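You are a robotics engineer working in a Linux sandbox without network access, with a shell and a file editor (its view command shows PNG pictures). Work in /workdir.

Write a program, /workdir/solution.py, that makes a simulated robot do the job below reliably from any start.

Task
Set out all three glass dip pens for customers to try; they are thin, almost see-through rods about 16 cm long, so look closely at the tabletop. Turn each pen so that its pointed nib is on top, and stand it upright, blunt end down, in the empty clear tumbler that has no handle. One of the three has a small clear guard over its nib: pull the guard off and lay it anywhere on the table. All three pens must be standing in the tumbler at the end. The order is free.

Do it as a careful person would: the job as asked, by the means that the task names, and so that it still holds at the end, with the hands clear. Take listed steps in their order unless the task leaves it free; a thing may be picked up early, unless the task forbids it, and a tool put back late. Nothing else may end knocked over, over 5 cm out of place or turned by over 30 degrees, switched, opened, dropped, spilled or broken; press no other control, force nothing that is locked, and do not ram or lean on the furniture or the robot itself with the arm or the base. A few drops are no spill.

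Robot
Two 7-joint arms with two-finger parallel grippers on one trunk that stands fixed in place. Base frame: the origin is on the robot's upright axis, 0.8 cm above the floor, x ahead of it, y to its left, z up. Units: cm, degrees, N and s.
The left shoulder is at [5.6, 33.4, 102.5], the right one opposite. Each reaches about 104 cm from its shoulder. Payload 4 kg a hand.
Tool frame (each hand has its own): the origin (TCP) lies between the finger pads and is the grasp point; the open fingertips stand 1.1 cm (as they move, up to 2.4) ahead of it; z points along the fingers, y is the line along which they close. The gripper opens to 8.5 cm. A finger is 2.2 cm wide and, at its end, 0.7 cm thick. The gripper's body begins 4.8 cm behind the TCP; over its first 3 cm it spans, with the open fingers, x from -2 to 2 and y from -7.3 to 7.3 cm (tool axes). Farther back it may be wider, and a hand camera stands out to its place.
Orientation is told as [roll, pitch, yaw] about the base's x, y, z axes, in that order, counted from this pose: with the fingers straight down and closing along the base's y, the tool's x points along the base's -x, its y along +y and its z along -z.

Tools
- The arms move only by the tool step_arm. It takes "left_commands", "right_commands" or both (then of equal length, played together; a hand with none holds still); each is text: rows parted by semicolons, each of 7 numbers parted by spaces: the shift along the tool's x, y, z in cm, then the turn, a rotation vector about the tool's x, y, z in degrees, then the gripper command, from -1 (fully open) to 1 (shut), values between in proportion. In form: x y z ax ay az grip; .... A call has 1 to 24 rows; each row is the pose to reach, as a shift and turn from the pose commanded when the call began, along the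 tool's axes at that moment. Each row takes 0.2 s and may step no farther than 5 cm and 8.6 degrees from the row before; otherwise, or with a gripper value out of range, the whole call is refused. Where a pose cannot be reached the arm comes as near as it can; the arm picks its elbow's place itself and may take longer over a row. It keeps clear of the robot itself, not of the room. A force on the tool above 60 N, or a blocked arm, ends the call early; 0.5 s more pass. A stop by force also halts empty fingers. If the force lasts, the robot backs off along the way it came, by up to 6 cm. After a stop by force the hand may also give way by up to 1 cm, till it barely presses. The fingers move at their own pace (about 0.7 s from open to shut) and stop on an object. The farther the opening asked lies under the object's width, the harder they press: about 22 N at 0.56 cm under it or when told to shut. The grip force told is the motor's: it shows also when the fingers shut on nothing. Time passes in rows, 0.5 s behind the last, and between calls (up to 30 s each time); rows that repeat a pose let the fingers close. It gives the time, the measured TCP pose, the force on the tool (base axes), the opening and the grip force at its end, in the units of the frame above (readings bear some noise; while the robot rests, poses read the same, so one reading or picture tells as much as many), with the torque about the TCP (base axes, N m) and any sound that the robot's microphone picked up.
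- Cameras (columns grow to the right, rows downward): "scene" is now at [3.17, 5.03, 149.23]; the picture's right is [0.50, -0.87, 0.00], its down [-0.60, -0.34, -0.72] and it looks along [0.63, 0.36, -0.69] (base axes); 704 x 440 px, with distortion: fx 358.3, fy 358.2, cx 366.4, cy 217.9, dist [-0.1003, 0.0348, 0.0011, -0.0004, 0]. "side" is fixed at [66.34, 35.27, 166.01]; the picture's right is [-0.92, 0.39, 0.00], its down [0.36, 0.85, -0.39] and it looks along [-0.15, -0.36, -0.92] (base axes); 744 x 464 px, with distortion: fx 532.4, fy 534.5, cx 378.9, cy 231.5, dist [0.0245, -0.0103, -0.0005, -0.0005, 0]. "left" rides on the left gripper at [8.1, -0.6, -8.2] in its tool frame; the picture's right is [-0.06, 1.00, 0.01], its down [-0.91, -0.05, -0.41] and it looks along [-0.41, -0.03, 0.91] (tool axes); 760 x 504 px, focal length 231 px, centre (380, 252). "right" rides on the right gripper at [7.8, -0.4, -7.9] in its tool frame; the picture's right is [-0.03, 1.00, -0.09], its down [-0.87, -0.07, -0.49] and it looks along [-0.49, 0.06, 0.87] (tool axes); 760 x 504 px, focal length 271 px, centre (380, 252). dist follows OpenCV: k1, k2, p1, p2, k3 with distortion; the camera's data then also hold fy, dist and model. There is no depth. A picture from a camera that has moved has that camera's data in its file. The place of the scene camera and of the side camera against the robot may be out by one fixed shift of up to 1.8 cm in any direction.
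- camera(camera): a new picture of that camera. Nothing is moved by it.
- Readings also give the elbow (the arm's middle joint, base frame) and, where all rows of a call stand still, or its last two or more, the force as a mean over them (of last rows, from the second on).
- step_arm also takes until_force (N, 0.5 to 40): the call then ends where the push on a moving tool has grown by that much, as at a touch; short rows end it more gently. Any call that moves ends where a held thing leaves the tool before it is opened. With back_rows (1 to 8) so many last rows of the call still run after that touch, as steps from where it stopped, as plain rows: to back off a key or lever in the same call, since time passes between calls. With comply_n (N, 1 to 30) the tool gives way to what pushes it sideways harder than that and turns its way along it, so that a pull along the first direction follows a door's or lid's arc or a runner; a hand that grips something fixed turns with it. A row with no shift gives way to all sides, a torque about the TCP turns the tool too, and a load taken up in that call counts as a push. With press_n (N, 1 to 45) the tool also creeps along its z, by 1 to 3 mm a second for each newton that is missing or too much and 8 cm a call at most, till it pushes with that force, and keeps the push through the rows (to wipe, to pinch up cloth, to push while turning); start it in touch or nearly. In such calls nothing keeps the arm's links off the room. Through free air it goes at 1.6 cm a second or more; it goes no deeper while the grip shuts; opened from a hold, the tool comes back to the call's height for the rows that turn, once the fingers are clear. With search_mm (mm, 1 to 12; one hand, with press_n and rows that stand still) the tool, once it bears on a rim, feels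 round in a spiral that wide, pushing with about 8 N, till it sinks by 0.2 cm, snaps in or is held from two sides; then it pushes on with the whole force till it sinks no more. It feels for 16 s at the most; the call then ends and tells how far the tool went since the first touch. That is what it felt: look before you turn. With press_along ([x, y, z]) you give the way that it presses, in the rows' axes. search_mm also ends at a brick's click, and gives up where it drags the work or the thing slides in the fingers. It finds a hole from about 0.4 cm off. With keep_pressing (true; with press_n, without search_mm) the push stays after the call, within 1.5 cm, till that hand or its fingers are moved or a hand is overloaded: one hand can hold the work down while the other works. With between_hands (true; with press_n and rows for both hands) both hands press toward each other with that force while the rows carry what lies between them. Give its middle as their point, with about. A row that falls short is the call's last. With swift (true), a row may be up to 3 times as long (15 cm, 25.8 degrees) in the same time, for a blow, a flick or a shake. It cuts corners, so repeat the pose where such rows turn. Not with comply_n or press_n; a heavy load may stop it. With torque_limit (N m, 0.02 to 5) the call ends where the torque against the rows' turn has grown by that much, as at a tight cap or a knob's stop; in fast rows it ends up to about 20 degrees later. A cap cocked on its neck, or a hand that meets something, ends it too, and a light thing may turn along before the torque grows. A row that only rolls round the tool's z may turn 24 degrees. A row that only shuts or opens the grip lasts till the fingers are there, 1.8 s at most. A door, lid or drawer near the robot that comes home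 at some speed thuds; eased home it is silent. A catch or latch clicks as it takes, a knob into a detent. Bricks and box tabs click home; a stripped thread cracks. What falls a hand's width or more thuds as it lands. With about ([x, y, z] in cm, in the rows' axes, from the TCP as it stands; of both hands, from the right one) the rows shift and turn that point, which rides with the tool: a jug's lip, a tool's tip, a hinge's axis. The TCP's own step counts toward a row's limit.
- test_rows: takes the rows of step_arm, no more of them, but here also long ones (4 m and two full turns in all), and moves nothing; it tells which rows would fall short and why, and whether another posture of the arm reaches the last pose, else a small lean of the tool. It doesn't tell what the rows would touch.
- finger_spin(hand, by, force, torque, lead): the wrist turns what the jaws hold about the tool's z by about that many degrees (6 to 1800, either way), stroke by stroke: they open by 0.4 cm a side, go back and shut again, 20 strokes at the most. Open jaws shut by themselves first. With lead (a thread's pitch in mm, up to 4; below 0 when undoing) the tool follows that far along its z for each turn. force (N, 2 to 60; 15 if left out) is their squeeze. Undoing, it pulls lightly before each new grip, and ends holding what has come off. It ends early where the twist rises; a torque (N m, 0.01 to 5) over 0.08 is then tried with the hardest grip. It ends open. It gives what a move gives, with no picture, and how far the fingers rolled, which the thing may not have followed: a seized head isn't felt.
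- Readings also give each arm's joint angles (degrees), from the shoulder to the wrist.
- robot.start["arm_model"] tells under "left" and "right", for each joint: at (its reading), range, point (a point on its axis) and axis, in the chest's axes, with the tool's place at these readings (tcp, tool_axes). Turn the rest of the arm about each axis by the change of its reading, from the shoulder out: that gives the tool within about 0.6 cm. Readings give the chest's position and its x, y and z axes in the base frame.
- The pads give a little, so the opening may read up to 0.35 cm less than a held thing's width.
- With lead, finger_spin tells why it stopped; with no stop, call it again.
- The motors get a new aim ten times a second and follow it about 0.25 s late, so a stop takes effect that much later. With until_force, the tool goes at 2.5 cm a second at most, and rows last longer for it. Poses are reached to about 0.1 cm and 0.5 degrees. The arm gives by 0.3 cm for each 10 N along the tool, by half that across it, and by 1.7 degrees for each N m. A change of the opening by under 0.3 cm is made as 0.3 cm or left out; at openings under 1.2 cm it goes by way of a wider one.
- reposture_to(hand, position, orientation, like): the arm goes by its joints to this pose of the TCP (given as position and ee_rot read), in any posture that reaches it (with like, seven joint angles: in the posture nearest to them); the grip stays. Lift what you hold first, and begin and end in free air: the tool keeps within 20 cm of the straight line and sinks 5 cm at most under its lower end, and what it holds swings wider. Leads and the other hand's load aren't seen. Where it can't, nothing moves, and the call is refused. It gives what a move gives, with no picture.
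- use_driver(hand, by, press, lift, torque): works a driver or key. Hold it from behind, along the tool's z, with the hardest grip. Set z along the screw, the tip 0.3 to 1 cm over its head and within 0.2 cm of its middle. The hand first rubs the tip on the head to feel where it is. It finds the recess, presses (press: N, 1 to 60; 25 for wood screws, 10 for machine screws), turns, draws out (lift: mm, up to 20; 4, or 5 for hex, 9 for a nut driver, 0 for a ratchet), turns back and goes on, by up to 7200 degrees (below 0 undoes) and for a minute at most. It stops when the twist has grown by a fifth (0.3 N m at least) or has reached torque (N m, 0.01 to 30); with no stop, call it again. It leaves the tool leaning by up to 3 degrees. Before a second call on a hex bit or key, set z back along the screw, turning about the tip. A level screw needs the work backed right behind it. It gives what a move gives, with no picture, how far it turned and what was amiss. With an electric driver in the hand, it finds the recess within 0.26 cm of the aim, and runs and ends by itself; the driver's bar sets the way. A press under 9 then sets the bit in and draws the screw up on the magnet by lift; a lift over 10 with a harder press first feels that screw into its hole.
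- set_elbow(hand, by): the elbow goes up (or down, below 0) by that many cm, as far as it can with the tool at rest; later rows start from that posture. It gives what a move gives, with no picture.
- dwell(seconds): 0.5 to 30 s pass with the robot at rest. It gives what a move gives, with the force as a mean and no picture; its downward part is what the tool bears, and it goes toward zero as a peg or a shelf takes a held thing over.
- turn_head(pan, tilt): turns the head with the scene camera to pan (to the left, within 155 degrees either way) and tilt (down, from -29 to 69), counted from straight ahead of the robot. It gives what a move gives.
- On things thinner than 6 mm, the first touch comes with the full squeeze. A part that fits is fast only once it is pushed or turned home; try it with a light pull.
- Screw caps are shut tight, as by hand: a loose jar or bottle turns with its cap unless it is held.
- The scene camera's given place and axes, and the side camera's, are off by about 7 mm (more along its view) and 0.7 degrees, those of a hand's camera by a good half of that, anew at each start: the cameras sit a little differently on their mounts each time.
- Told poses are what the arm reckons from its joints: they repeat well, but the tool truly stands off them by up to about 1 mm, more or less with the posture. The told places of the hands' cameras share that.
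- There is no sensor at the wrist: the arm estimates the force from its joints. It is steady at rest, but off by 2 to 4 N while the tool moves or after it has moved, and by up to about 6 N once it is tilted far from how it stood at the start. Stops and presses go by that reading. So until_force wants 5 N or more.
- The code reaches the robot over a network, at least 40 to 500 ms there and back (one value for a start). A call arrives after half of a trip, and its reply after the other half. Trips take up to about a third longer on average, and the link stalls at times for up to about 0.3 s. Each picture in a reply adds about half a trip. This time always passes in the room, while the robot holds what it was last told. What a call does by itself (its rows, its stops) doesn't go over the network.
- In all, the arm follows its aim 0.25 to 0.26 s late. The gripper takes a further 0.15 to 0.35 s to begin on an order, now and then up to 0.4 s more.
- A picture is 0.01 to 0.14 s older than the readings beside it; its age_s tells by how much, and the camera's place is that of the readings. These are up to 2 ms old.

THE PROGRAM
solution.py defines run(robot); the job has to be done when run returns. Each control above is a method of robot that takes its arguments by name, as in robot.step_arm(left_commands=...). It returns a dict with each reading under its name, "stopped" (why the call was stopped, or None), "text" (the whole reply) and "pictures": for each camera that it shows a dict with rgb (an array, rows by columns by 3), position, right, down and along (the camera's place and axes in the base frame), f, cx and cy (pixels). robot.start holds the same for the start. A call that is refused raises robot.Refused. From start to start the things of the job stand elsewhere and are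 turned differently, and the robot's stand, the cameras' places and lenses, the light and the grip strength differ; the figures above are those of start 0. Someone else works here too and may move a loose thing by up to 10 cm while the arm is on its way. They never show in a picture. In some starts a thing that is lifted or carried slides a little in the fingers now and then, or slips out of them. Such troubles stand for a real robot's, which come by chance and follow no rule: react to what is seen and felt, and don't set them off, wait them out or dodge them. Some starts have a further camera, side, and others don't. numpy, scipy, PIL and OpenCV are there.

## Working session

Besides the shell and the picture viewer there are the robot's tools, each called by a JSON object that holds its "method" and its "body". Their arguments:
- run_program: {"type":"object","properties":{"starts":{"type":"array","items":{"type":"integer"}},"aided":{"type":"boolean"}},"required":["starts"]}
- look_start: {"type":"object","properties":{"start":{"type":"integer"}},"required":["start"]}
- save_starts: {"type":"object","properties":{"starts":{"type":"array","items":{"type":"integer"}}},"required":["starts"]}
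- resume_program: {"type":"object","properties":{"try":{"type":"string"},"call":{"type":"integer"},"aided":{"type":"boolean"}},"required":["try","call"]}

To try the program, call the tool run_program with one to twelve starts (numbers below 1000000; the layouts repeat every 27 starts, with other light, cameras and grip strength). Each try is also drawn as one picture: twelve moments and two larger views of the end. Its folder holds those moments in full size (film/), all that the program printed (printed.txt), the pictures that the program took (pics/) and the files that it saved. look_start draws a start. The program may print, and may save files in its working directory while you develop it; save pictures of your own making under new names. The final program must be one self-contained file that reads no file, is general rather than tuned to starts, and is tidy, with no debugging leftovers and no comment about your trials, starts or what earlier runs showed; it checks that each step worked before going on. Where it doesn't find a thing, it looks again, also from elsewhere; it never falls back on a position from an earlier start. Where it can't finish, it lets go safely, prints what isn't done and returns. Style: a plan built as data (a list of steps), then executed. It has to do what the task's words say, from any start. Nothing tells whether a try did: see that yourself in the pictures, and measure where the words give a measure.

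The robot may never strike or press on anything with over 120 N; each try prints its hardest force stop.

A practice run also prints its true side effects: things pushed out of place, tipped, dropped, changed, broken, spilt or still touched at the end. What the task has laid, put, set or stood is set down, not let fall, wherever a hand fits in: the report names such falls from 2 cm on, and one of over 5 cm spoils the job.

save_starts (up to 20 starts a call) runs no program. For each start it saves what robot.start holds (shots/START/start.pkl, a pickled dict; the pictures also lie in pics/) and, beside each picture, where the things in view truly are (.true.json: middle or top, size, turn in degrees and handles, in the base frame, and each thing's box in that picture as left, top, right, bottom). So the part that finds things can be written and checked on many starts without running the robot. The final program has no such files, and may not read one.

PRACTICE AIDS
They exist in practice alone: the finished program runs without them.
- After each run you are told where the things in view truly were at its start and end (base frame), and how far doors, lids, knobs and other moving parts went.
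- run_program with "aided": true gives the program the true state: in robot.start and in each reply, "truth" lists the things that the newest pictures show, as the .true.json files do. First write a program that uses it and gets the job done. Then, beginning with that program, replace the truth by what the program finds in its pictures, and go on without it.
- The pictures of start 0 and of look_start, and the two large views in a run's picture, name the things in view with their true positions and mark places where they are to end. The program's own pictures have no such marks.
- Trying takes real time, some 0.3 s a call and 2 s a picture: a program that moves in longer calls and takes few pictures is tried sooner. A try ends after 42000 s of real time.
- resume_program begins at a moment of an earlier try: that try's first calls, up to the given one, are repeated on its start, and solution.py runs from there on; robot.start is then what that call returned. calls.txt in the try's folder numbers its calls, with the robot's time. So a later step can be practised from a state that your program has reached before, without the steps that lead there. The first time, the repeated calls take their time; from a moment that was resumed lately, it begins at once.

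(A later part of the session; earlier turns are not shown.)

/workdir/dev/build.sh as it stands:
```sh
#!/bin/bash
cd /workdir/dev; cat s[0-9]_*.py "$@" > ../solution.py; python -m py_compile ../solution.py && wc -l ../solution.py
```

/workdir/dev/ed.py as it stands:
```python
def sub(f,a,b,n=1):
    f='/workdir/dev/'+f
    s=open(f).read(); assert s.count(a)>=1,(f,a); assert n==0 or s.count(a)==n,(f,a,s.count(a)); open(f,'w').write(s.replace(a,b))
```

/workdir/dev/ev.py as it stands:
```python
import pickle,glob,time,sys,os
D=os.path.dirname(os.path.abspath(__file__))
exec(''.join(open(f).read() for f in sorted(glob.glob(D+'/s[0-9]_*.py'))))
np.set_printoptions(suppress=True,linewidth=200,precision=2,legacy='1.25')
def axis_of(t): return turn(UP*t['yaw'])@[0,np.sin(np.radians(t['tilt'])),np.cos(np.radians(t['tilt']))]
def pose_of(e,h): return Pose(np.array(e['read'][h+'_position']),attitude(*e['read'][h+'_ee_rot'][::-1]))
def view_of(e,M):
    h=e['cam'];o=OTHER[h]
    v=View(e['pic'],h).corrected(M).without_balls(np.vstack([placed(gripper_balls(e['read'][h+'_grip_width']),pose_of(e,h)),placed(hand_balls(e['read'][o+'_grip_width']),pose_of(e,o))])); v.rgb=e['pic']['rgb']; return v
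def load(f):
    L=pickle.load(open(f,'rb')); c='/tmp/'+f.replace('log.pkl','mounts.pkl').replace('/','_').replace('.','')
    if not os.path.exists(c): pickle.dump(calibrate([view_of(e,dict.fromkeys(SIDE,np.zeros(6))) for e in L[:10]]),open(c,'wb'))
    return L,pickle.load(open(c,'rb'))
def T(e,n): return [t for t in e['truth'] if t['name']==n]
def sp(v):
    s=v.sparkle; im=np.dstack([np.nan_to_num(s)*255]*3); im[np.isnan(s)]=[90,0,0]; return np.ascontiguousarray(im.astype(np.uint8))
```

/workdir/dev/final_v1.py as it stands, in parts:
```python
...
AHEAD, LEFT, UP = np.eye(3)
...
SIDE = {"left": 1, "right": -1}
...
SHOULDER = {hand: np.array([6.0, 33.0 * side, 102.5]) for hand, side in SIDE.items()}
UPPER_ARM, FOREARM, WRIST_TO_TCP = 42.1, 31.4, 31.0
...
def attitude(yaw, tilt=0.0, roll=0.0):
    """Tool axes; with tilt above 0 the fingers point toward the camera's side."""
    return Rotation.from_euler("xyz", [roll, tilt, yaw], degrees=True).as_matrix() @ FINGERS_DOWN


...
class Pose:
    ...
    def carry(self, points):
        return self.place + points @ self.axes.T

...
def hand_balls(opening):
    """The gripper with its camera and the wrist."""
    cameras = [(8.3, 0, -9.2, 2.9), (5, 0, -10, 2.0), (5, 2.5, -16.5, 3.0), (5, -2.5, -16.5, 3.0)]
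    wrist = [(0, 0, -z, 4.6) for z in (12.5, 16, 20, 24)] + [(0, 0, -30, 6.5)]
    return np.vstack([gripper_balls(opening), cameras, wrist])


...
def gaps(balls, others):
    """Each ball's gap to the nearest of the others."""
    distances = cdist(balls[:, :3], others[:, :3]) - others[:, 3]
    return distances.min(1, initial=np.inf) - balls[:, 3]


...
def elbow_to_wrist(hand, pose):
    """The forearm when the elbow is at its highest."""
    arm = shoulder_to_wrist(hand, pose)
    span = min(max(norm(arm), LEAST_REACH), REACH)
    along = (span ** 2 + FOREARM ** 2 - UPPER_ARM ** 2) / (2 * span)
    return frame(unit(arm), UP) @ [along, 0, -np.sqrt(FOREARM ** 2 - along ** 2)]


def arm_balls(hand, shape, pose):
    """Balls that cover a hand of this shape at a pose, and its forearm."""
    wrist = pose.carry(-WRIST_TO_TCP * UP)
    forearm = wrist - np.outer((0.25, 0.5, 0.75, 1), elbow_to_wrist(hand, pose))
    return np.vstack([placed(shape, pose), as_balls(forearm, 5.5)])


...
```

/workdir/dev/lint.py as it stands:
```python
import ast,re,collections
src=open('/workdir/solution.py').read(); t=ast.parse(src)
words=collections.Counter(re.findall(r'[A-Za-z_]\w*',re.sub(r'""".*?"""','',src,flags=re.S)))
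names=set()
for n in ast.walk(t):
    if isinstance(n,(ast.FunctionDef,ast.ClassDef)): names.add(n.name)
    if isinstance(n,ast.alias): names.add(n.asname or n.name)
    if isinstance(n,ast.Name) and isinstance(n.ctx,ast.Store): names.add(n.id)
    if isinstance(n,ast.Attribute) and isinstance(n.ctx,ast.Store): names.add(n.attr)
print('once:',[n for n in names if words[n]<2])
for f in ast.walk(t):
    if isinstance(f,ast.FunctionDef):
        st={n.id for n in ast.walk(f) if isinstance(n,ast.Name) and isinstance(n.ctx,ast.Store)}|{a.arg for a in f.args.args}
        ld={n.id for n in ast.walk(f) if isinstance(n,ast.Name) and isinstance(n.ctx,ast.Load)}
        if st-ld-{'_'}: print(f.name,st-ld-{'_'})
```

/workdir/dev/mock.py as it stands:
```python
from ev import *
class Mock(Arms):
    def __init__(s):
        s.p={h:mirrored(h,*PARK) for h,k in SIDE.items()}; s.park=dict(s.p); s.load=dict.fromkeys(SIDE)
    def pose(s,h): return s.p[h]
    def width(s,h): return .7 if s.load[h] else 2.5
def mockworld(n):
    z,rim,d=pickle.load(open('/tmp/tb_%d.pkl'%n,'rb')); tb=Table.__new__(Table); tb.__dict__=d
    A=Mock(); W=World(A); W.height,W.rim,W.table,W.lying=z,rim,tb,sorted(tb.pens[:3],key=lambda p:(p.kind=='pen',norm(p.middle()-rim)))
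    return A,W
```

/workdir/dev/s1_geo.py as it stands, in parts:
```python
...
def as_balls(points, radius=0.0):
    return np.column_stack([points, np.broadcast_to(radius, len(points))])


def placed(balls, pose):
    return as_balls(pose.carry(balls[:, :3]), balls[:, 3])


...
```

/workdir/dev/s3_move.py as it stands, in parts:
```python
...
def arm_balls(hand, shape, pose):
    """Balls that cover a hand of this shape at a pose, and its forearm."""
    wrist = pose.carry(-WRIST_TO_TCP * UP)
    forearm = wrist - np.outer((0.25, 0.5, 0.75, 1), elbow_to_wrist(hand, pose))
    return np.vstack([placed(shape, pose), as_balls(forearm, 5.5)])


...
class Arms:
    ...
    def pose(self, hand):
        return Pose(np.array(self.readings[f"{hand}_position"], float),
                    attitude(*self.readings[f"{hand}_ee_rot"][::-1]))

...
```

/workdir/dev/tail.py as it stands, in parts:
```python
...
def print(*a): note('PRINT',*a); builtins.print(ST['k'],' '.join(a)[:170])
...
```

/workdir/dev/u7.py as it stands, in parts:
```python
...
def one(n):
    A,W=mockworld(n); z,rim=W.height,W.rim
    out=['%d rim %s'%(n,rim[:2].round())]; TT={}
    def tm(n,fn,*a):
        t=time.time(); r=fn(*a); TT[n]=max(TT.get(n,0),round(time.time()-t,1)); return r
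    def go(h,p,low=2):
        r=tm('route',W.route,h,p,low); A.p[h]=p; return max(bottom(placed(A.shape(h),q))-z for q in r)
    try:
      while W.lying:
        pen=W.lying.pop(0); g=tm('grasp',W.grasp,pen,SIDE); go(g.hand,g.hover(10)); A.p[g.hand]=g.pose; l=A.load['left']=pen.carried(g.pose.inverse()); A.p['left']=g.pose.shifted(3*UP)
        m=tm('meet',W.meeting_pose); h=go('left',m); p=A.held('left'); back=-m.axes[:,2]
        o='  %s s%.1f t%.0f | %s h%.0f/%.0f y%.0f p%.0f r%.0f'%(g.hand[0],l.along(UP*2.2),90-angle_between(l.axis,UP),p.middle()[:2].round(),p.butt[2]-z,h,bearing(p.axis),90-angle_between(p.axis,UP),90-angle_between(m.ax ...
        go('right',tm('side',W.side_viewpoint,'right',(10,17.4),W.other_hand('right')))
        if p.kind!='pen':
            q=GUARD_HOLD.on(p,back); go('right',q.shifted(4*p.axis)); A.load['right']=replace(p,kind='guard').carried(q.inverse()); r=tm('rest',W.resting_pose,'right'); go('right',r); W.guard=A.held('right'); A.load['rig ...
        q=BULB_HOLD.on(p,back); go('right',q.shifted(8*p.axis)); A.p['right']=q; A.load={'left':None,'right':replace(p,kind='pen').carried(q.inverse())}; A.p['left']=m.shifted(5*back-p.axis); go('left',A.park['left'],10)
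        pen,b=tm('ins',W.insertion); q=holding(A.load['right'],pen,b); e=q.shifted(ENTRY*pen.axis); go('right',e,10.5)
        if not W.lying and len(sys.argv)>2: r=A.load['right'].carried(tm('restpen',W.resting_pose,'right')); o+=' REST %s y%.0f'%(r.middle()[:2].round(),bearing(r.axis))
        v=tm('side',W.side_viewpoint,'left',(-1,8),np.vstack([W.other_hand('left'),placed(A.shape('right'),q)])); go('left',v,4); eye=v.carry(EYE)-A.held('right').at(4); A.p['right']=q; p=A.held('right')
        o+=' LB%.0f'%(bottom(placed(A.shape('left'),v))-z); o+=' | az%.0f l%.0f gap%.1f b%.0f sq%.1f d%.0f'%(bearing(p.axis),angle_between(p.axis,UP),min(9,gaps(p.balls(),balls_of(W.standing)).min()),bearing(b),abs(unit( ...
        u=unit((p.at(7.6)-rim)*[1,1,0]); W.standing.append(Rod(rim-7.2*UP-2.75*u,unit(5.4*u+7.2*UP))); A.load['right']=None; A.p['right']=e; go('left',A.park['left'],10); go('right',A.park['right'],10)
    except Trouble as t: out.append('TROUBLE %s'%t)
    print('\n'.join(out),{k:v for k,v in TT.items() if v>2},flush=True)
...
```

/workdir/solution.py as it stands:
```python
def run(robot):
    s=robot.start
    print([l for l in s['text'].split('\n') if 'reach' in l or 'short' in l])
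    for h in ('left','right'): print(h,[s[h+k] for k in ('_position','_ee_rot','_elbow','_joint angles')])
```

{"method": "resume_program", "body": {"try": "021_start17", "call": 164}}

```text
start 17: the program ran to its end; ended at 295 s after 0 calls; force stops 0; side effects: glass pen is still touched; picture: runs/023_start17/film.png
truly, at the start (base frame, cm): glass pen middle [61.4, 11.9, 79.5], turned 178.0 degrees; rinse glass middle [69.2, -42.4, 83.3], turned -132.0 degrees; glass pen middle [57.4, 12.0, 79.5], turned 178.0 degrees; glass pen middle [65.4, 11.8, 79.5], turned 178.0 degrees; nib guard middle [61.1, 4.6, 79.7], turned 178.0 degrees
truly, at the end (base frame, cm): glass pen middle [67.9, -44.0, 86.6], turned 152.0 degrees; rinse glass middle [69.2, -42.4, 83.3], turned -132.0 degrees; glass pen middle [72.7, -40.5, 98.5], turned -151.0 degrees; glass pen middle [71.0, -43.4, 86.6], turned -108.0 degrees; ink pad lid middle [86.5, -21.6, 80.6], turned to -0.0 degrees (shut 0.0, open 120.0); parcel scale tare button middle [81.8, -61.0, 81.0], slid to -0.0 (shut 0.0, open 0.2); ink pad middle [86.8, -21.6, 79.7], turned -92.0 degrees; parcel scale middle [90.5, -55.8, 80.0], turned -92.0 degrees; coin middle [94.9, -30.4, 79.1], turned 88.0 degrees; coin middle [96.0, -33.5, 79.1], turned -92.0 degrees; print key middle [106.3, -42.0, 88.4], slid to -0.0 (shut 0.0, open 0.3); printer power switch middle [106.6, -35.1, 88.3], slid to 0.0 (shut 0.0, open 1.0); souvenir stamp middle [86.6, -10.6, 83.0], turned -82.0 degrees; nib guard middle [62.0, -5.9, 79.5], turned -180.0 degrees; ticket printer middle [108.8, -38.9, 83.5], turned -92.0 degrees; sample cup middle [107.2, -52.9, 81.1], turned -92.0 degrees
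truly, parts that move: ink pad lid turns from 0 (shut) to 120 (open) degrees: -0 at the start, -0 to -0 on the way, -0 at the end; parcel scale tare button slides from 0 (shut) to 2 (open) mm: -0 at the start, -0 to -0 on the way, -0 at the end; top stock unit drawer slides from 0 (shut) to 515 (open) mm: 0 at the start, 0 to 0 on the way, 0 at the end; second stock unit drawer slides from 0 (shut) to 515 (open) mm: 0 at the start, 0 to 0 on the way, 0 at the end; top supply unit drawer slides from 0 (shut) to 515 (open) mm: 0 at the start, 0 to 0 on the way, 0 at the end; bath start key slides from 0 (shut) to 3 (open) mm: -0 at the start, -0 to -0 on the way, -0 at the end; bath timer dial turns from 0 (shut) to 180 (open) degrees: 0 at the start, 0 to 0 on the way, 0 at the end; printer lid turns from 0 (shut) to 105 (open) degrees: -0 at the start, -0 to -0 on the way, -0 at the end
['left hand out of reach, approached as far as the arm can: row 2 (row 2: the arm would meet the other arm; short by 0.7 cm and 1.0 degrees)']
left [[48.96, -35.11, 101.64], [-29.4, 46.7, 118.3], [11.0, 0.89, 129.2], [82.2, 50.1, 26.4, 60.5, 28.7, 36.6, -40.8]]
right [[72.94, -39.48, 103.06], [-10.8, -31.7, -54.3], [38.7, -33.81, 128.9], [-0.3, 51.5, -28.8, 42.6, 55.4, 91.3, 104.3]]
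```

```bash
cd /workdir/dev; cp final_v1.py ../solution.py; cat > v3.py <<'E'
from ev import *
def links(h,p,el):
    w=p.carry(-WRIST_TO_TCP*UP); el=np.array(el)
    return dict(upper=np.linspace(SHOULDER[h],el,20),fore=np.linspace(el,w,20),wrist=np.linspace(w,p.carry(-12*UP),12),cam=p.carry(np.array([(8.3,0,-9.2),(5,0,-16.5)])))
def rep(P,E):
    A,B=(links(h,P[h],E[h]) for h in SIDE)
    d=sorted((round(cdist(a,b).min(),1),i,j) for i,a in A.items() for j,b in B.items())
    Bs={h:arm_balls(h,hand_balls(2),P[h]) for h in SIDE}
    return d[:3],round(gaps(Bs['left'],Bs['right']).min(),1),[round(norm(P[h].carry(-WRIST_TO_TCP*UP)-elbow_to_wrist(h,P[h])-E[h]),1) for h in SIDE]
P={'left':Pose(np.array([48.96,-35.11,101.64]),attitude(118.3,46.7,-29.4)),'right':Pose(np.array([72.94,-39.48,103.06]),attitude(-54.3,-31.7,-10.8))}
print(rep(P,{'left':[11.0,0.89,129.2],'right':[38.7,-33.81,128.9]}),[P[h].carry(-WRIST_TO_TCP*UP) for h in SIDE])
R=[]
for f in sorted(glob.glob('../runs/0[12][790]*/log.pkl')):
    if f<'../runs/016': continue
    for e in pickle.load(open(f,'rb')):
        if e['tag'][:4] in('stan','exam','see ','pick','hold'): R.append((rep({h:pose_of(e,h) for h in SIDE},{h:e['read'][h+'_elbow'] for h in SIDE}),e['tag'][:5],f.split('/')[2]))
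R=sorted(set(map(str,R)),key=lambda s:eval(s)[0][0][0][0])
print('\n'.join(R[:14]))
E
python v3.py
```

```text
([(7.7, 'wrist', 'upper'), (8.6, 'fore', 'upper'), (10.6, 'cam', 'upper')], 3.1, [5.9, 6.1]) [array([ 26.24, -25.02, 120.16]), array([ 68.32, -23.1 , 128.97])]
(([(8.5, 'cam', 'upper'), (12.9, 'wrist', 'upper'), (13.4, 'cam', 'fore')], 5.4, [2.8, 3.0]), 'stand', '020_start68')
(([(9.1, 'fore', 'upper'), (9.1, 'wrist', 'upper'), (18.6, 'cam', 'upper')], 11.4, [9.5, 3.3]), 'stand', '020_start65')
(([(10.0, 'cam', 'upper'), (11.9, 'wrist', 'upper'), (13.0, 'fore', 'upper')], 2.6, [9.9, 1.3]), 'stand', '020_start86')
(([(10.0, 'cam', 'cam'), (17.5, 'wrist', 'cam'), (18.4, 'cam', 'wrist')], 4.2, [3.5, 1.7]), 'exami', '020_start83')
(([(10.0, 'cam', 'cam'), (17.4, 'wrist', 'cam'), (18.3, 'cam', 'wrist')], 4.2, [1.4, 3.1]), 'exami', '020_start83')
(([(10.9, 'cam', 'cam'), (16.7, 'wrist', 'cam'), (18.7, 'cam', 'wrist')], 5.1, [0.1, 4.5]), 'exami', '019_start60')
(([(11.1, 'cam', 'cam'), (13.5, 'cam', 'wrist'), (16.6, 'wrist', 'cam')], 4.0, [3.7, 3.9]), 'stand', '017_start35')
(([(11.2, 'fore', 'upper'), (13.8, 'wrist', 'upper'), (14.9, 'fore', 'fore')], 3.8, [14.9, 1.7]), 'stand', '020_start69')
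(([(11.4, 'cam', 'cam'), (15.8, 'cam', 'wrist'), (18.4, 'wrist', 'cam')], 5.6, [2.4, 1.8]), 'exami', '019_start43')
(([(11.5, 'fore', 'upper'), (14.0, 'wrist', 'upper'), (15.1, 'fore', 'fore')], 3.7, [14.6, 1.1]), 'stand', '019_start42')
(([(11.5, 'fore', 'upper'), (12.8, 'wrist', 'upper'), (22.6, 'cam', 'wrist')], 9.4, [12.9, 2.5]), 'stand', '017_start39')
(([(11.6, 'cam', 'cam'), (12.8, 'cam', 'wrist'), (16.0, 'wrist', 'cam')], 3.5, [0.9, 3.2]), 'exami', '019_start42')
(([(11.6, 'cam', 'cam'), (12.9, 'cam', 'wrist'), (16.1, 'wrist', 'cam')], 3.5, [1.0, 0.8]), 'exami', '019_start60')
(([(11.6, 'cam', 'cam'), (12.8, 'cam', 'wrist'), (16.1, 'wrist', 'cam')], 3.5, [0.6, 1.6]), 'exami', '020_start84')
```

```bash
cd /workdir/dev; python - <<'E'
from ed import sub
sub('s3_move.py','''    """Balls that cover a hand of this shape at a pose, and its forearm."""
    wrist = pose.carry(-WRIST_TO_TCP * UP)
    forearm = wrist - np.outer((0.25, 0.5, 0.75, 1), elbow_to_wrist(hand, pose))
    return np.vstack([placed(shape, pose), as_balls(forearm, 5.5)])
''','''    """Balls that cover a hand of this shape at a pose, and its arm."""
    wrist = pose.carry(-WRIST_TO_TCP * UP)
    elbow = wrist - elbow_to_wrist(hand, pose)
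    links = np.linspace([wrist, elbow], [elbow, SHOULDER[hand]], 5)[1:].reshape(-1, 3)
    return np.vstack([placed(shape, pose), as_balls(links, 5.5)])
''')
sub('u7.py',"    A,W=mockworld(n); z,rim=W.height,W.rim\n","    n,xy=n if isinstance(n,tuple) else (n,None)\n    A,W=mockworld(n); z,rim=W.height,W.rim\n    if xy: rim[:2]=xy\n")
E
python u7.py "range(1,17)" > /tmp/after.txt 2>&1; grep -c TROUBLE /tmp/after.txt; for f in before after; do grep -o "sq[0-9.]* d[0-9]*" /tmp/$f.txt | sort | uniq -c | tr -s ' ' | tr '\n' ';'; echo; done; python u7.py "[(12,p) for p in ((69,-42),(86,-26),(60,-42),(75,-50),(62,-50),(90,-35),(84,-42),(58,-30))]" | sed 's/^.*LB/  LB/'
```

```text
0
 1 sq0.3 d24; 1 sq0.4 d24; 2 sq0.4 d32; 1 sq0.5 d17; 1 sq0.5 d24; 4 sq0.6 d17; 4 sq0.6 d24; 1 sq0.6 d32; 2 sq0.6 d42; 7 sq0.7 d17; 3 sq0.7 d24; 3 sq0.7 d32; 1 sq0.7 d42; 9 sq0.8 d17; 4 sq0.8 d24; 1 sq0.8 d32; 3 sq0.9 d17;
 1 sq0.3 d24; 1 sq0.4 d24; 2 sq0.4 d32; 1 sq0.5 d17; 1 sq0.5 d24; 2 sq0.6 d17; 4 sq0.6 d24; 1 sq0.6 d32; 2 sq0.6 d42; 7 sq0.7 d17; 2 sq0.7 d24; 3 sq0.7 d32; 1 sq0.7 d42; 10 sq0.8 d17; 4 sq0.8 d24; 2 sq0.8 d32; 4 sq0.9 d17;
12 rim [ 69. -42.]
  LB18 | az-120 l24 gap9.0 b60 sq0.7 d24
  LB19 | az-30 l13 gap0.7 b150 sq0.6 d24
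  LB13 | az105 l6 gap0.7 b90 sq0.7 d17 {}
12 rim [ 86. -26.]
  LB24 | az-135 l17 gap9.0 b120 sq0.5 d32
  LB15 | az135 l13 gap0.7 b150 sq0.6 d32
  LB9 | az-180 l13 gap0.5 b120 sq0.8 d17 {}
12 rim [ 75. -50.]
  LB25 | az-120 l17 gap9.0 b90 sq0.6 d42
  LB9 | az-180 l13 gap0.7 b90 sq0.8 d17
  LB18 | az105 l6 gap0.7 b120 sq0.4 d32 {}
12 rim [ 60. -42.]
  LB12 | az-90 l24 gap9.0 b90 sq0.7 d17
  LB15 | az-165 l13 gap0.8 b90 sq0.8 d32
  LB21 | az135 l6 gap0.7 b60 sq0.9 d32 {}
12 rim [ 62. -50.]
  LB8 | az-90 l24 gap9.0 b90 sq0.9 d17
  LB15 | az-165 l13 gap0.8 b90 sq0.8 d32
  LB9 | az135 l6 gap0.7 b60 sq0.8 d17 {}
12 rim [ 90. -35.]
  LB11 | az-150 l17 gap9.0 b120 sq0.5 d24
  LB12 | az120 l13 gap0.7 b150 sq0.7 d24
  LB15 | az165 l13 gap0.5 b-120 sq0.8 d32 {}
12 rim [ 84. -42.]
  LB11 | az-120 l17 gap9.0 b120 sq0.5 d24
  LB19 | az150 l13 gap0.7 b150 sq0.4 d32
  LB18 | az-165 l9 gap0.7 b120 sq0.3 d32 {}
12 rim [ 58. -30.]
  LB12 | az-90 l24 gap9.0 b90 sq0.7 d17
  LB9 | az-165 l13 gap0.8 b90 sq0.8 d17
  LB15 | az135 l6 gap0.7 b60 sq0.8 d32 {}
```

```bash
cd /workdir/dev; ./build.sh tail.py
```

```text
1418 ../solution.py
```

{"method": "run_program", "body": {"starts": [44,71,98,113,51,78,82,49]}}

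```text
start 44: the program ran to its end; ended at 363 s after 180 calls; force stops 0; side effects: none; picture: runs/024_start44/film.png
truly, at the start (base frame, cm): glass pen middle [61.4, 11.9, 79.5], turned 178.0 degrees; rinse glass middle [69.2, -42.4, 83.3], turned -132.0 degrees; glass pen middle [57.4, 12.0, 79.5], turned 178.0 degrees; glass pen middle [65.4, 11.8, 79.5], turned 178.0 degrees
truly, at the end (base frame, cm): glass pen middle [68.0, -44.1, 86.6], turned 150.0 degrees; rinse glass middle [69.2, -42.4, 83.3], turned -132.0 degrees; glass pen middle [68.3, -40.2, 87.0], turned -155.0 degrees; glass pen middle [70.9, -43.7, 86.7], turned -130.0 degrees; pen box middle [73.2, 36.5, 80.8], turned -92.0 degrees; pen box middle [72.9, 32.0, 80.8], turned -92.0 degrees; pen box middle [73.7, 41.0, 80.8], turned -92.0 degrees; pen box lid middle [73.2, 36.5, 80.1], turned -92.0 degrees; pen box lid middle [72.9, 32.0, 80.1], turned -92.0 degrees; pen box lid middle [73.7, 41.0, 80.1], turned -92.0 degrees; pen box middle [73.3, 45.7, 80.8], turned -92.0 degrees; pen box lid middle [73.3, 45.7, 80.1], turned -92.0 degrees; pen box middle [73.9, 50.8, 80.8], turned -96.0 degrees; pen box lid middle [73.9, 50.8, 80.1], turned -96.0 degrees; maple letter set middle [69.4, 58.2, 81.0], turned -93.0 degrees; maple letter set middle [69.7, 58.1, 80.7], turned -93.0 degrees
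truly, parts that move: ink pad lid turns from 0 (shut) to 120 (open) degrees: -0 at the start, -0 to -0 on the way, -0 at the end; parcel scale tare button slides from 0 (shut) to 2 (open) mm: -0 at the start, -0 to -0 on the way, -0 at the end; top stock unit drawer slides from 0 (shut) to 515 (open) mm: 0 at the start, 0 to 0 on the way, 0 at the end; second stock unit drawer slides from 0 (shut) to 515 (open) mm: 0 at the start, 0 to 0 on the way, 0 at the end; top supply unit drawer slides from 0 (shut) to 515 (open) mm: 0 at the start, 0 to 0 on the way, 0 at the end; printer power switch slides from 0 (shut) to 10 (open) mm: 0 at the start, 0 to 0 on the way, 0 at the end; bath start key slides from 0 (shut) to 3 (open) mm: -0 at the start, -0 to -0 on the way, -0 at the end; print key slides from 0 (shut) to 3 (open) mm: -0 at the start, -0 to -0 on the way, -0 at the end
180 All three pens stand in the tumbler.

start 71: the program ran to its end; ended at 342 s after 180 calls; force stops 0; side effects: none; picture: runs/024_start71/film.png
truly, at the start (base frame, cm): glass pen middle [61.4, 11.9, 79.5], turned 178.0 degrees; rinse glass middle [69.2, -42.4, 83.3], turned -132.0 degrees; glass pen middle [57.4, 12.0, 79.5], turned 178.0 degrees; glass pen middle [65.4, 11.8, 79.5], turned 178.0 degrees
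truly, at the end (base frame, cm): glass pen middle [70.5, -44.0, 86.6], turned -153.0 degrees; rinse glass middle [69.2, -42.4, 83.3], turned -132.0 degrees; glass pen middle [67.5, -41.2, 86.7], turned -152.0 degrees; glass pen middle [67.5, -43.6, 86.7], turned 107.0 degrees; pen box middle [73.2, 36.5, 80.8], turned -92.0 degrees; pen box middle [72.9, 32.0, 80.8], turned -92.0 degrees; pen box middle [73.7, 41.0, 80.8], turned -92.0 degrees; pen box lid middle [73.2, 36.5, 80.1], turned -92.0 degrees; pen box lid middle [72.9, 32.0, 80.1], turned -92.0 degrees; pen box lid middle [73.7, 41.0, 80.1], turned -92.0 degrees; pen box middle [73.3, 45.7, 80.8], turned -92.0 degrees; pen box lid middle [73.3, 45.7, 80.1], turned -92.0 degrees; pen box middle [73.9, 50.8, 80.8], turned -96.0 degrees; pen box lid middle [73.9, 50.8, 80.1], turned -96.0 degrees; maple letter set middle [69.4, 58.2, 81.0], turned -93.0 degrees; maple letter set middle [69.7, 58.1, 80.7], turned -93.0 degrees
truly, parts that move: ink pad lid turns from 0 (shut) to 120 (open) degrees: -0 at the start, -0 to -0 on the way, -0 at the end; parcel scale tare button slides from 0 (shut) to 2 (open) mm: -0 at the start, -0 to -0 on the way, -0 at the end; top stock unit drawer slides from 0 (shut) to 515 (open) mm: 0 at the start, 0 to 0 on the way, 0 at the end; second stock unit drawer slides from 0 (shut) to 515 (open) mm: 0 at the start, 0 to 0 on the way, 0 at the end; top supply unit drawer slides from 0 (shut) to 515 (open) mm: 0 at the start, 0 to 0 on the way, 0 at the end; printer lid turns from 0 (shut) to 105 (open) degrees: -0 at the start, -0 to -0 on the way, -0 at the end; print key slides from 0 (shut) to 3 (open) mm: -0 at the start, -0 to -0 on the way, -0 at the end; printer power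 switch slides from 0 (shut) to 10 (open) mm: 0 at the start, 0 to 0 on the way, 0 at the end
180 All three pens stand in the tumbler.

start 98: the program ran to its end; ended at 350 s after 181 calls; force stops 0; side effects: none; picture: runs/024_start98/film.png
truly, at the start (base frame, cm): glass pen middle [61.4, 11.9, 79.5], turned 178.0 degrees; rinse glass middle [69.2, -42.4, 83.3], turned -132.0 degrees; glass pen middle [57.4, 12.0, 79.5], turned 178.0 degrees; glass pen middle [65.4, 11.8, 79.5], turned 178.0 degrees; nib guard middle [61.1, 4.6, 79.7], turned 178.0 degrees
truly, at the end (base frame, cm): glass pen middle [67.7, -43.9, 86.6], turned 152.0 degrees; rinse glass middle [69.1, -42.4, 83.3], turned -132.0 degrees; glass pen middle [71.2, -41.6, 86.8], turned -137.0 degrees; glass pen middle [70.9, -43.6, 86.7], turned -118.0 degrees; pen box middle [73.2, 36.5, 80.8], turned -92.0 degrees; pen box middle [72.9, 32.0, 80.8], turned -92.0 degrees; pen box middle [73.7, 41.0, 80.8], turned -92.0 degrees; pen box lid middle [73.2, 36.5, 80.1], turned -92.0 degrees; pen box lid middle [72.9, 32.0, 80.1], turned -92.0 degrees; pen box lid middle [73.7, 41.0, 80.1], turned -92.0 degrees; pen box middle [73.3, 45.7, 80.8], turned -92.0 degrees; pen box lid middle [73.3, 45.7, 80.1], turned -92.0 degrees; pen box middle [73.9, 50.8, 80.8], turned -96.0 degrees; pen box lid middle [73.9, 50.8, 80.1], turned -96.0 degrees; maple letter set middle [69.4, 58.2, 81.0], turned -93.0 degrees; maple letter set middle [69.7, 58.1, 80.7], turned -93.0 degrees
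truly, parts that move: ink pad lid turns from 0 (shut) to 120 (open) degrees: -0 at the start, -0 to -0 on the way, -0 at the end; parcel scale tare button slides from 0 (shut) to 2 (open) mm: -0 at the start, -0 to -0 on the way, -0 at the end; top stock unit drawer slides from 0 (shut) to 515 (open) mm: 0 at the start, 0 to 0 on the way, 0 at the end; second stock unit drawer slides from 0 (shut) to 515 (open) mm: 0 at the start, 0 to 0 on the way, 0 at the end; top supply unit drawer slides from 0 (shut) to 515 (open) mm: 0 at the start, 0 to 0 on the way, 0 at the end; print key slides from 0 (shut) to 3 (open) mm: -0 at the start, -0 to -0 on the way, -0 at the end; printer power switch slides from 0 (shut) to 10 (open) mm: 0 at the start, 0 to 0 on the way, 0 at the end; bath start key slides from 0 (shut) to 3 (open) mm: -0 at the start, -0 to -0 on the way, -0 at the end
181 All three pens stand in the tumbler.

start 113: the program ran to its end; ended at 303 s after 173 calls; force stops 0; side effects: none; picture: runs/024_start113/film.png
truly, at the start (base frame, cm): glass pen middle [64.3, 14.6, 80.0], turned 180.0 degrees; rinse glass middle [61.6, -32.3, 83.8], turned 81.0 degrees; glass pen middle [60.3, 14.6, 80.0], turned 180.0 degrees; glass pen middle [68.3, 14.6, 80.0], turned 180.0 degrees; nib guard middle [64.2, 7.3, 80.2], turned 180.0 degrees
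truly, at the end (base frame, cm): glass pen middle [61.1, -34.3, 87.2], turned -179.0 degrees; rinse glass middle [61.6, -32.3, 83.8], turned 81.0 degrees; glass pen middle [63.5, -33.3, 87.2], turned -118.0 degrees; glass pen middle [62.9, -30.6, 87.2], turned -155.0 degrees; pen box middle [74.8, 39.5, 81.3], turned -90.0 degrees; pen box middle [75.2, 35.0, 81.3], turned -90.0 degrees; pen box lid middle [74.8, 39.5, 80.6], turned -90.0 degrees; pen box lid middle [75.2, 35.0, 80.6], turned -90.0 degrees; pen box middle [75.7, 44.1, 81.3], turned -90.0 degrees; pen box lid middle [75.7, 44.1, 80.6], turned -90.0 degrees; pen box middle [75.1, 48.8, 81.3], turned -90.0 degrees; pen box lid middle [75.1, 48.8, 80.6], turned -90.0 degrees; pen box middle [75.6, 53.9, 81.3], turned -94.0 degrees; nib guard middle [66.0, -10.1, 80.1], turned 180.0 degrees; pen box lid middle [75.6, 53.9, 80.6], turned -94.0 degrees; maple letter set middle [70.8, 61.1, 81.6], turned -91.0 degrees
truly, parts that move: top stock unit drawer slides from 0 (shut) to 515 (open) mm: 0 at the start, 0 to 0 on the way, 0 at the end; ink pad lid turns from 0 (shut) to 120 (open) degrees: -0 at the start, -0 to -0 on the way, -0 at the end; parcel scale tare button slides from 0 (shut) to 2 (open) mm: -0 at the start, -0 to -0 on the way, -0 at the end; second stock unit drawer slides from 0 (shut) to 515 (open) mm: 0 at the start, 0 to 0 on the way, 0 at the end
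173 All three pens stand in the tumbler.

start 51: the program ran to its end; ended at 374 s after 176 calls; force stops 0; side effects: none; picture: runs/024_start51/film.png
truly, at the start (base frame, cm): glass pen middle [58.7, 17.7, 80.8], turned -174.0 degrees; rinse glass middle [86.0, -26.4, 84.7], turned -124.0 degrees; glass pen middle [54.7, 17.3, 80.8], turned -174.0 degrees; glass pen middle [62.7, 18.2, 80.8], turned -174.0 degrees
truly, at the end (base frame, cm): glass pen middle [85.0, -28.2, 88.0], turned -166.0 degrees; rinse glass middle [86.0, -26.4, 84.7], turned -124.0 degrees; glass pen middle [86.0, -23.5, 89.3], turned -90.0 degrees; glass pen middle [84.0, -25.8, 88.0], turned -123.0 degrees; pen box middle [67.3, 38.4, 82.2], turned -88.0 degrees; pen box middle [66.8, 43.8, 82.2], turned -84.0 degrees; pen box lid middle [67.3, 38.4, 81.5], turned -88.0 degrees; pen box lid middle [66.8, 43.8, 81.5], turned -84.0 degrees; pen box middle [66.6, 48.3, 82.2], turned -84.0 degrees; pen box lid middle [66.6, 48.3, 81.5], turned -84.0 degrees; pen box middle [65.6, 52.9, 82.2], turned -84.0 degrees; pen box lid middle [65.6, 52.9, 81.5], turned -84.0 degrees; price card middle [78.0, 51.6, 88.9], turned -84.0 degrees; pen box middle [65.4, 58.0, 82.2], turned -88.0 degrees; ink bottle cap middle [85.5, 43.7, 95.1], turned -74.0 degrees; ink bottle cap middle [83.9, 49.7, 95.1], turned -56.0 degrees
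truly, parts that move: top stock unit drawer slides from 0 (shut) to 515 (open) mm: 0 at the start, 0 to 0 on the way, 0 at the end; ink pad lid turns from 0 (shut) to 120 (open) degrees: -0 at the start, -0 to -0 on the way, -0 at the end; parcel scale tare button slides from 0 (shut) to 2 (open) mm: -0 at the start, -0 to -0 on the way, -0 at the end; printer lid turns from 0 (shut) to 105 (open) degrees: -0 at the start, -0 to -0 on the way, -0 at the end; bath start key slides from 0 (shut) to 3 (open) mm: -0 at the start, -0 to -0 on the way, -0 at the end; top supply unit drawer slides from 0 (shut) to 515 (open) mm: 0 at the start, 0 to 0 on the way, 0 at the end; print key slides from 0 (shut) to 3 (open) mm: -0 at the start, -0 to -0 on the way, -0 at the end; printer power switch slides from 0 (shut) to 10 (open) mm: 0 at the start, 0 to 0 on the way, 0 at the end
176 All three pens stand in the tumbler.

start 78: the program ran to its end; ended at 331 s after 177 calls; force stops 0; side effects: none; picture: runs/024_start78/film.png
truly, at the start (base frame, cm): glass pen middle [58.7, 17.7, 80.8], turned -174.0 degrees; rinse glass middle [86.0, -26.4, 84.7], turned -124.0 degrees; glass pen middle [54.7, 17.3, 80.8], turned -174.0 degrees; glass pen middle [62.7, 18.2, 80.8], turned -174.0 degrees
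truly, at the end (base frame, cm): glass pen middle [85.1, -28.3, 88.0], turned -165.0 degrees; rinse glass middle [86.0, -26.4, 84.7], turned -124.0 degrees; glass pen middle [88.1, -26.1, 88.0], turned -118.0 degrees; glass pen middle [84.1, -25.6, 88.0], turned -132.0 degrees; pen box middle [67.3, 38.4, 82.2], turned -88.0 degrees; pen box middle [66.8, 43.8, 82.2], turned -84.0 degrees; pen box lid middle [67.3, 38.4, 81.5], turned -88.0 degrees; pen box lid middle [66.8, 43.8, 81.5], turned -84.0 degrees; pen box middle [66.6, 48.3, 82.2], turned -84.0 degrees; pen box lid middle [66.6, 48.3, 81.5], turned -84.0 degrees; pen box middle [65.6, 52.9, 82.2], turned -84.0 degrees; pen box lid middle [65.6, 52.9, 81.5], turned -84.0 degrees; price card middle [78.0, 51.6, 88.9], turned -84.0 degrees; ink bottle cap middle [85.5, 43.7, 95.1], turned -74.0 degrees; pen box middle [65.4, 58.0, 82.2], turned -88.0 degrees; ink bottle cap middle [83.9, 49.7, 95.1], turned -56.0 degrees
truly, parts that move: top stock unit drawer slides from 0 (shut) to 515 (open) mm: 0 at the start, 0 to 0 on the way, 0 at the end; ink pad lid turns from 0 (shut) to 120 (open) degrees: -0 at the start, -0 to -0 on the way, -0 at the end; parcel scale tare button slides from 0 (shut) to 2 (open) mm: -0 at the start, -0 to -0 on the way, -0 at the end; bath start key slides from 0 (shut) to 3 (open) mm: -0 at the start, -0 to -0 on the way, -0 at the end; top supply unit drawer slides from 0 (shut) to 515 (open) mm: 0 at the start, 0 to 0 on the way, 0 at the end; print key slides from 0 (shut) to 3 (open) mm: -0 at the start, -0 to -0 on the way, -0 at the end; printer power switch slides from 0 (shut) to 10 (open) mm: 0 at the start, 0 to 0 on the way, 0 at the end; printer lid turns from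 0 (shut) to 105 (open) degrees: -0 at the start, -0 to -0 on the way, -0 at the end
177 All three pens stand in the tumbler.

start 82: the program ran to its end; ended at 384 s after 173 calls; force stops 0; side effects: none; picture: runs/024_start82/film.png
truly, at the start (base frame, cm): glass pen middle [69.2, 11.1, 81.1], turned 173.0 degrees; rinse glass middle [73.7, -35.2, 84.9], turned 50.0 degrees; glass pen middle [65.2, 11.6, 81.1], turned 173.0 degrees; glass pen middle [73.2, 10.6, 81.1], turned 173.0 degrees; nib guard middle [68.3, 3.9, 81.3], turned 173.0 degrees
truly, at the end (base frame, cm): glass pen middle [73.3, -37.2, 88.3], turned 176.0 degrees; rinse glass middle [73.7, -35.2, 84.9], turned 50.0 degrees; glass pen middle [73.5, -33.2, 88.3], turned -141.0 degrees; glass pen middle [71.6, -35.3, 88.3], turned -154.0 degrees; nib guard middle [70.0, -13.5, 81.2], turned -180.0 degrees; pen box middle [82.3, 30.2, 82.4], turned -97.0 degrees; pen box middle [83.0, 34.7, 82.4], turned -97.0 degrees; pen box lid middle [82.3, 30.2, 81.7], turned -97.0 degrees; pen box lid middle [83.0, 34.7, 81.7], turned -97.0 degrees; pen box middle [83.8, 39.1, 82.4], turned -97.0 degrees; pen box lid middle [83.8, 39.1, 81.7], turned -97.0 degrees; pen box middle [83.8, 43.9, 82.4], turned -97.0 degrees; pen box lid middle [83.8, 43.9, 81.7], turned -97.0 degrees; price card middle [72.4, 64.9, 83.6], turned -93.0 degrees; maple letter set middle [81.0, 56.6, 82.7], turned -98.0 degrees; pen box middle [84.9, 48.9, 82.4], turned -101.0 degrees
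truly, parts that move: ink pad lid turns from 0 (shut) to 120 (open) degrees: -0 at the start, -0 to -0 on the way, -0 at the end; parcel scale tare button slides from 0 (shut) to 2 (open) mm: -0 at the start, -0 to -0 on the way, -0 at the end; top stock unit drawer slides from 0 (shut) to 515 (open) mm: 0 at the start, 0 to 0 on the way, 0 at the end; second stock unit drawer slides from 0 (shut) to 515 (open) mm: 0 at the start, 0 to 0 on the way, 0 at the end; printer power switch slides from 0 (shut) to 10 (open) mm: 0 at the start, 0 to 0 on the way, 0 at the end; print key slides from 0 (shut) to 3 (open) mm: -0 at the start, -0 to -0 on the way, -0 at the end; top supply unit drawer slides from 0 (shut) to 515 (open) mm: 0 at the start, 0 to 0 on the way, 0 at the end; bath start key slides from 0 (shut) to 3 (open) mm: -0 at the start, -0 to -0 on the way, -0 at the end
173 All three pens stand in the tumbler.

start 49: the program ran to its end; ended at 346 s after 173 calls; force stops 0; side effects: none; picture: runs/024_start49/film.png
truly, at the start (base frame, cm): glass pen middle [60.3, 16.2, 81.2], turned -175.0 degrees; rinse glass middle [62.6, -29.8, 85.0], turned -13.0 degrees; glass pen middle [56.3, 15.8, 81.2], turned -175.0 degrees; glass pen middle [64.3, 16.5, 81.2], turned -175.0 degrees; nib guard middle [61.0, 8.9, 81.4], turned -175.0 degrees; pen box middle [69.2, 37.1, 82.5], turned -86.0 degrees; pen box lid middle [69.2, 37.1, 81.8], turned -86.0 degrees; pen box middle [68.9, 42.1, 82.5], turned -85.0 degrees
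truly, at the end (base frame, cm): glass pen middle [63.0, -31.8, 88.3], turned -170.0 degrees; rinse glass middle [62.6, -29.8, 85.0], turned -13.0 degrees; glass pen middle [61.1, -31.3, 88.4], turned 128.0 degrees; glass pen middle [61.1, -28.4, 88.4], turned -115.0 degrees; pen box middle [69.2, 37.1, 82.5], turned -86.0 degrees; pen box middle [68.9, 42.1, 82.5], turned -85.0 degrees; pen box lid middle [69.2, 37.1, 81.8], turned -86.0 degrees; pen box lid middle [68.9, 42.1, 81.8], turned -85.0 degrees; pen box middle [68.8, 46.6, 82.5], turned -85.0 degrees; pen box lid middle [68.8, 46.6, 81.8], turned -85.0 degrees; pen box middle [67.8, 51.2, 82.5], turned -85.0 degrees; pen box lid middle [67.8, 51.2, 81.8], turned -85.0 degrees; pen box middle [67.8, 56.4, 82.5], turned -89.0 degrees; price card middle [80.2, 49.7, 89.2], turned -85.0 degrees; pen box lid middle [67.8, 56.4, 81.8], turned -89.0 degrees; ink bottle cap middle [87.6, 41.7, 95.4], turned -75.0 degrees
truly, parts that move: top stock unit drawer slides from 0 (shut) to 515 (open) mm: 0 at the start, 0 to 0 on the way, 0 at the end; ink pad lid turns from 0 (shut) to 120 (open) degrees: -0 at the start, -0 to -0 on the way, -0 at the end; second stock unit drawer slides from 0 (shut) to 515 (open) mm: 0 at the start, 0 to 0 on the way, 0 at the end; parcel scale tare button slides from 0 (shut) to 2 (open) mm: -0 at the start, -0 to -0 on the way, -0 at the end
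173 All three pens stand in the tumbler.
```

```bash
cd /workdir/dev; ./build.sh; python lint.py; awk 'length>100' ../solution.py | wc -l; cp ../solution.py final_v2.py; diff final_v1.py final_v2.py
```

```text
1357 ../solution.py
once: ['run']
0
597c597
<     """Balls that cover a hand of this shape at a pose, and its forearm."""
---
>     """Balls that cover a hand of this shape at a pose, and its arm."""
599,600c599,601
<     forearm = wrist - np.outer((0.25, 0.5, 0.75, 1), elbow_to_wrist(hand, pose))
<     return np.vstack([placed(shape, pose), as_balls(forearm, 5.5)])
---
>     elbow = wrist - elbow_to_wrist(hand, pose)
>     links = np.linspace([wrist, elbow], [elbow, SHOULDER[hand]], 5)[1:].reshape(-1, 3)
>     return np.vstack([placed(shape, pose), as_balls(links, 5.5)])
```

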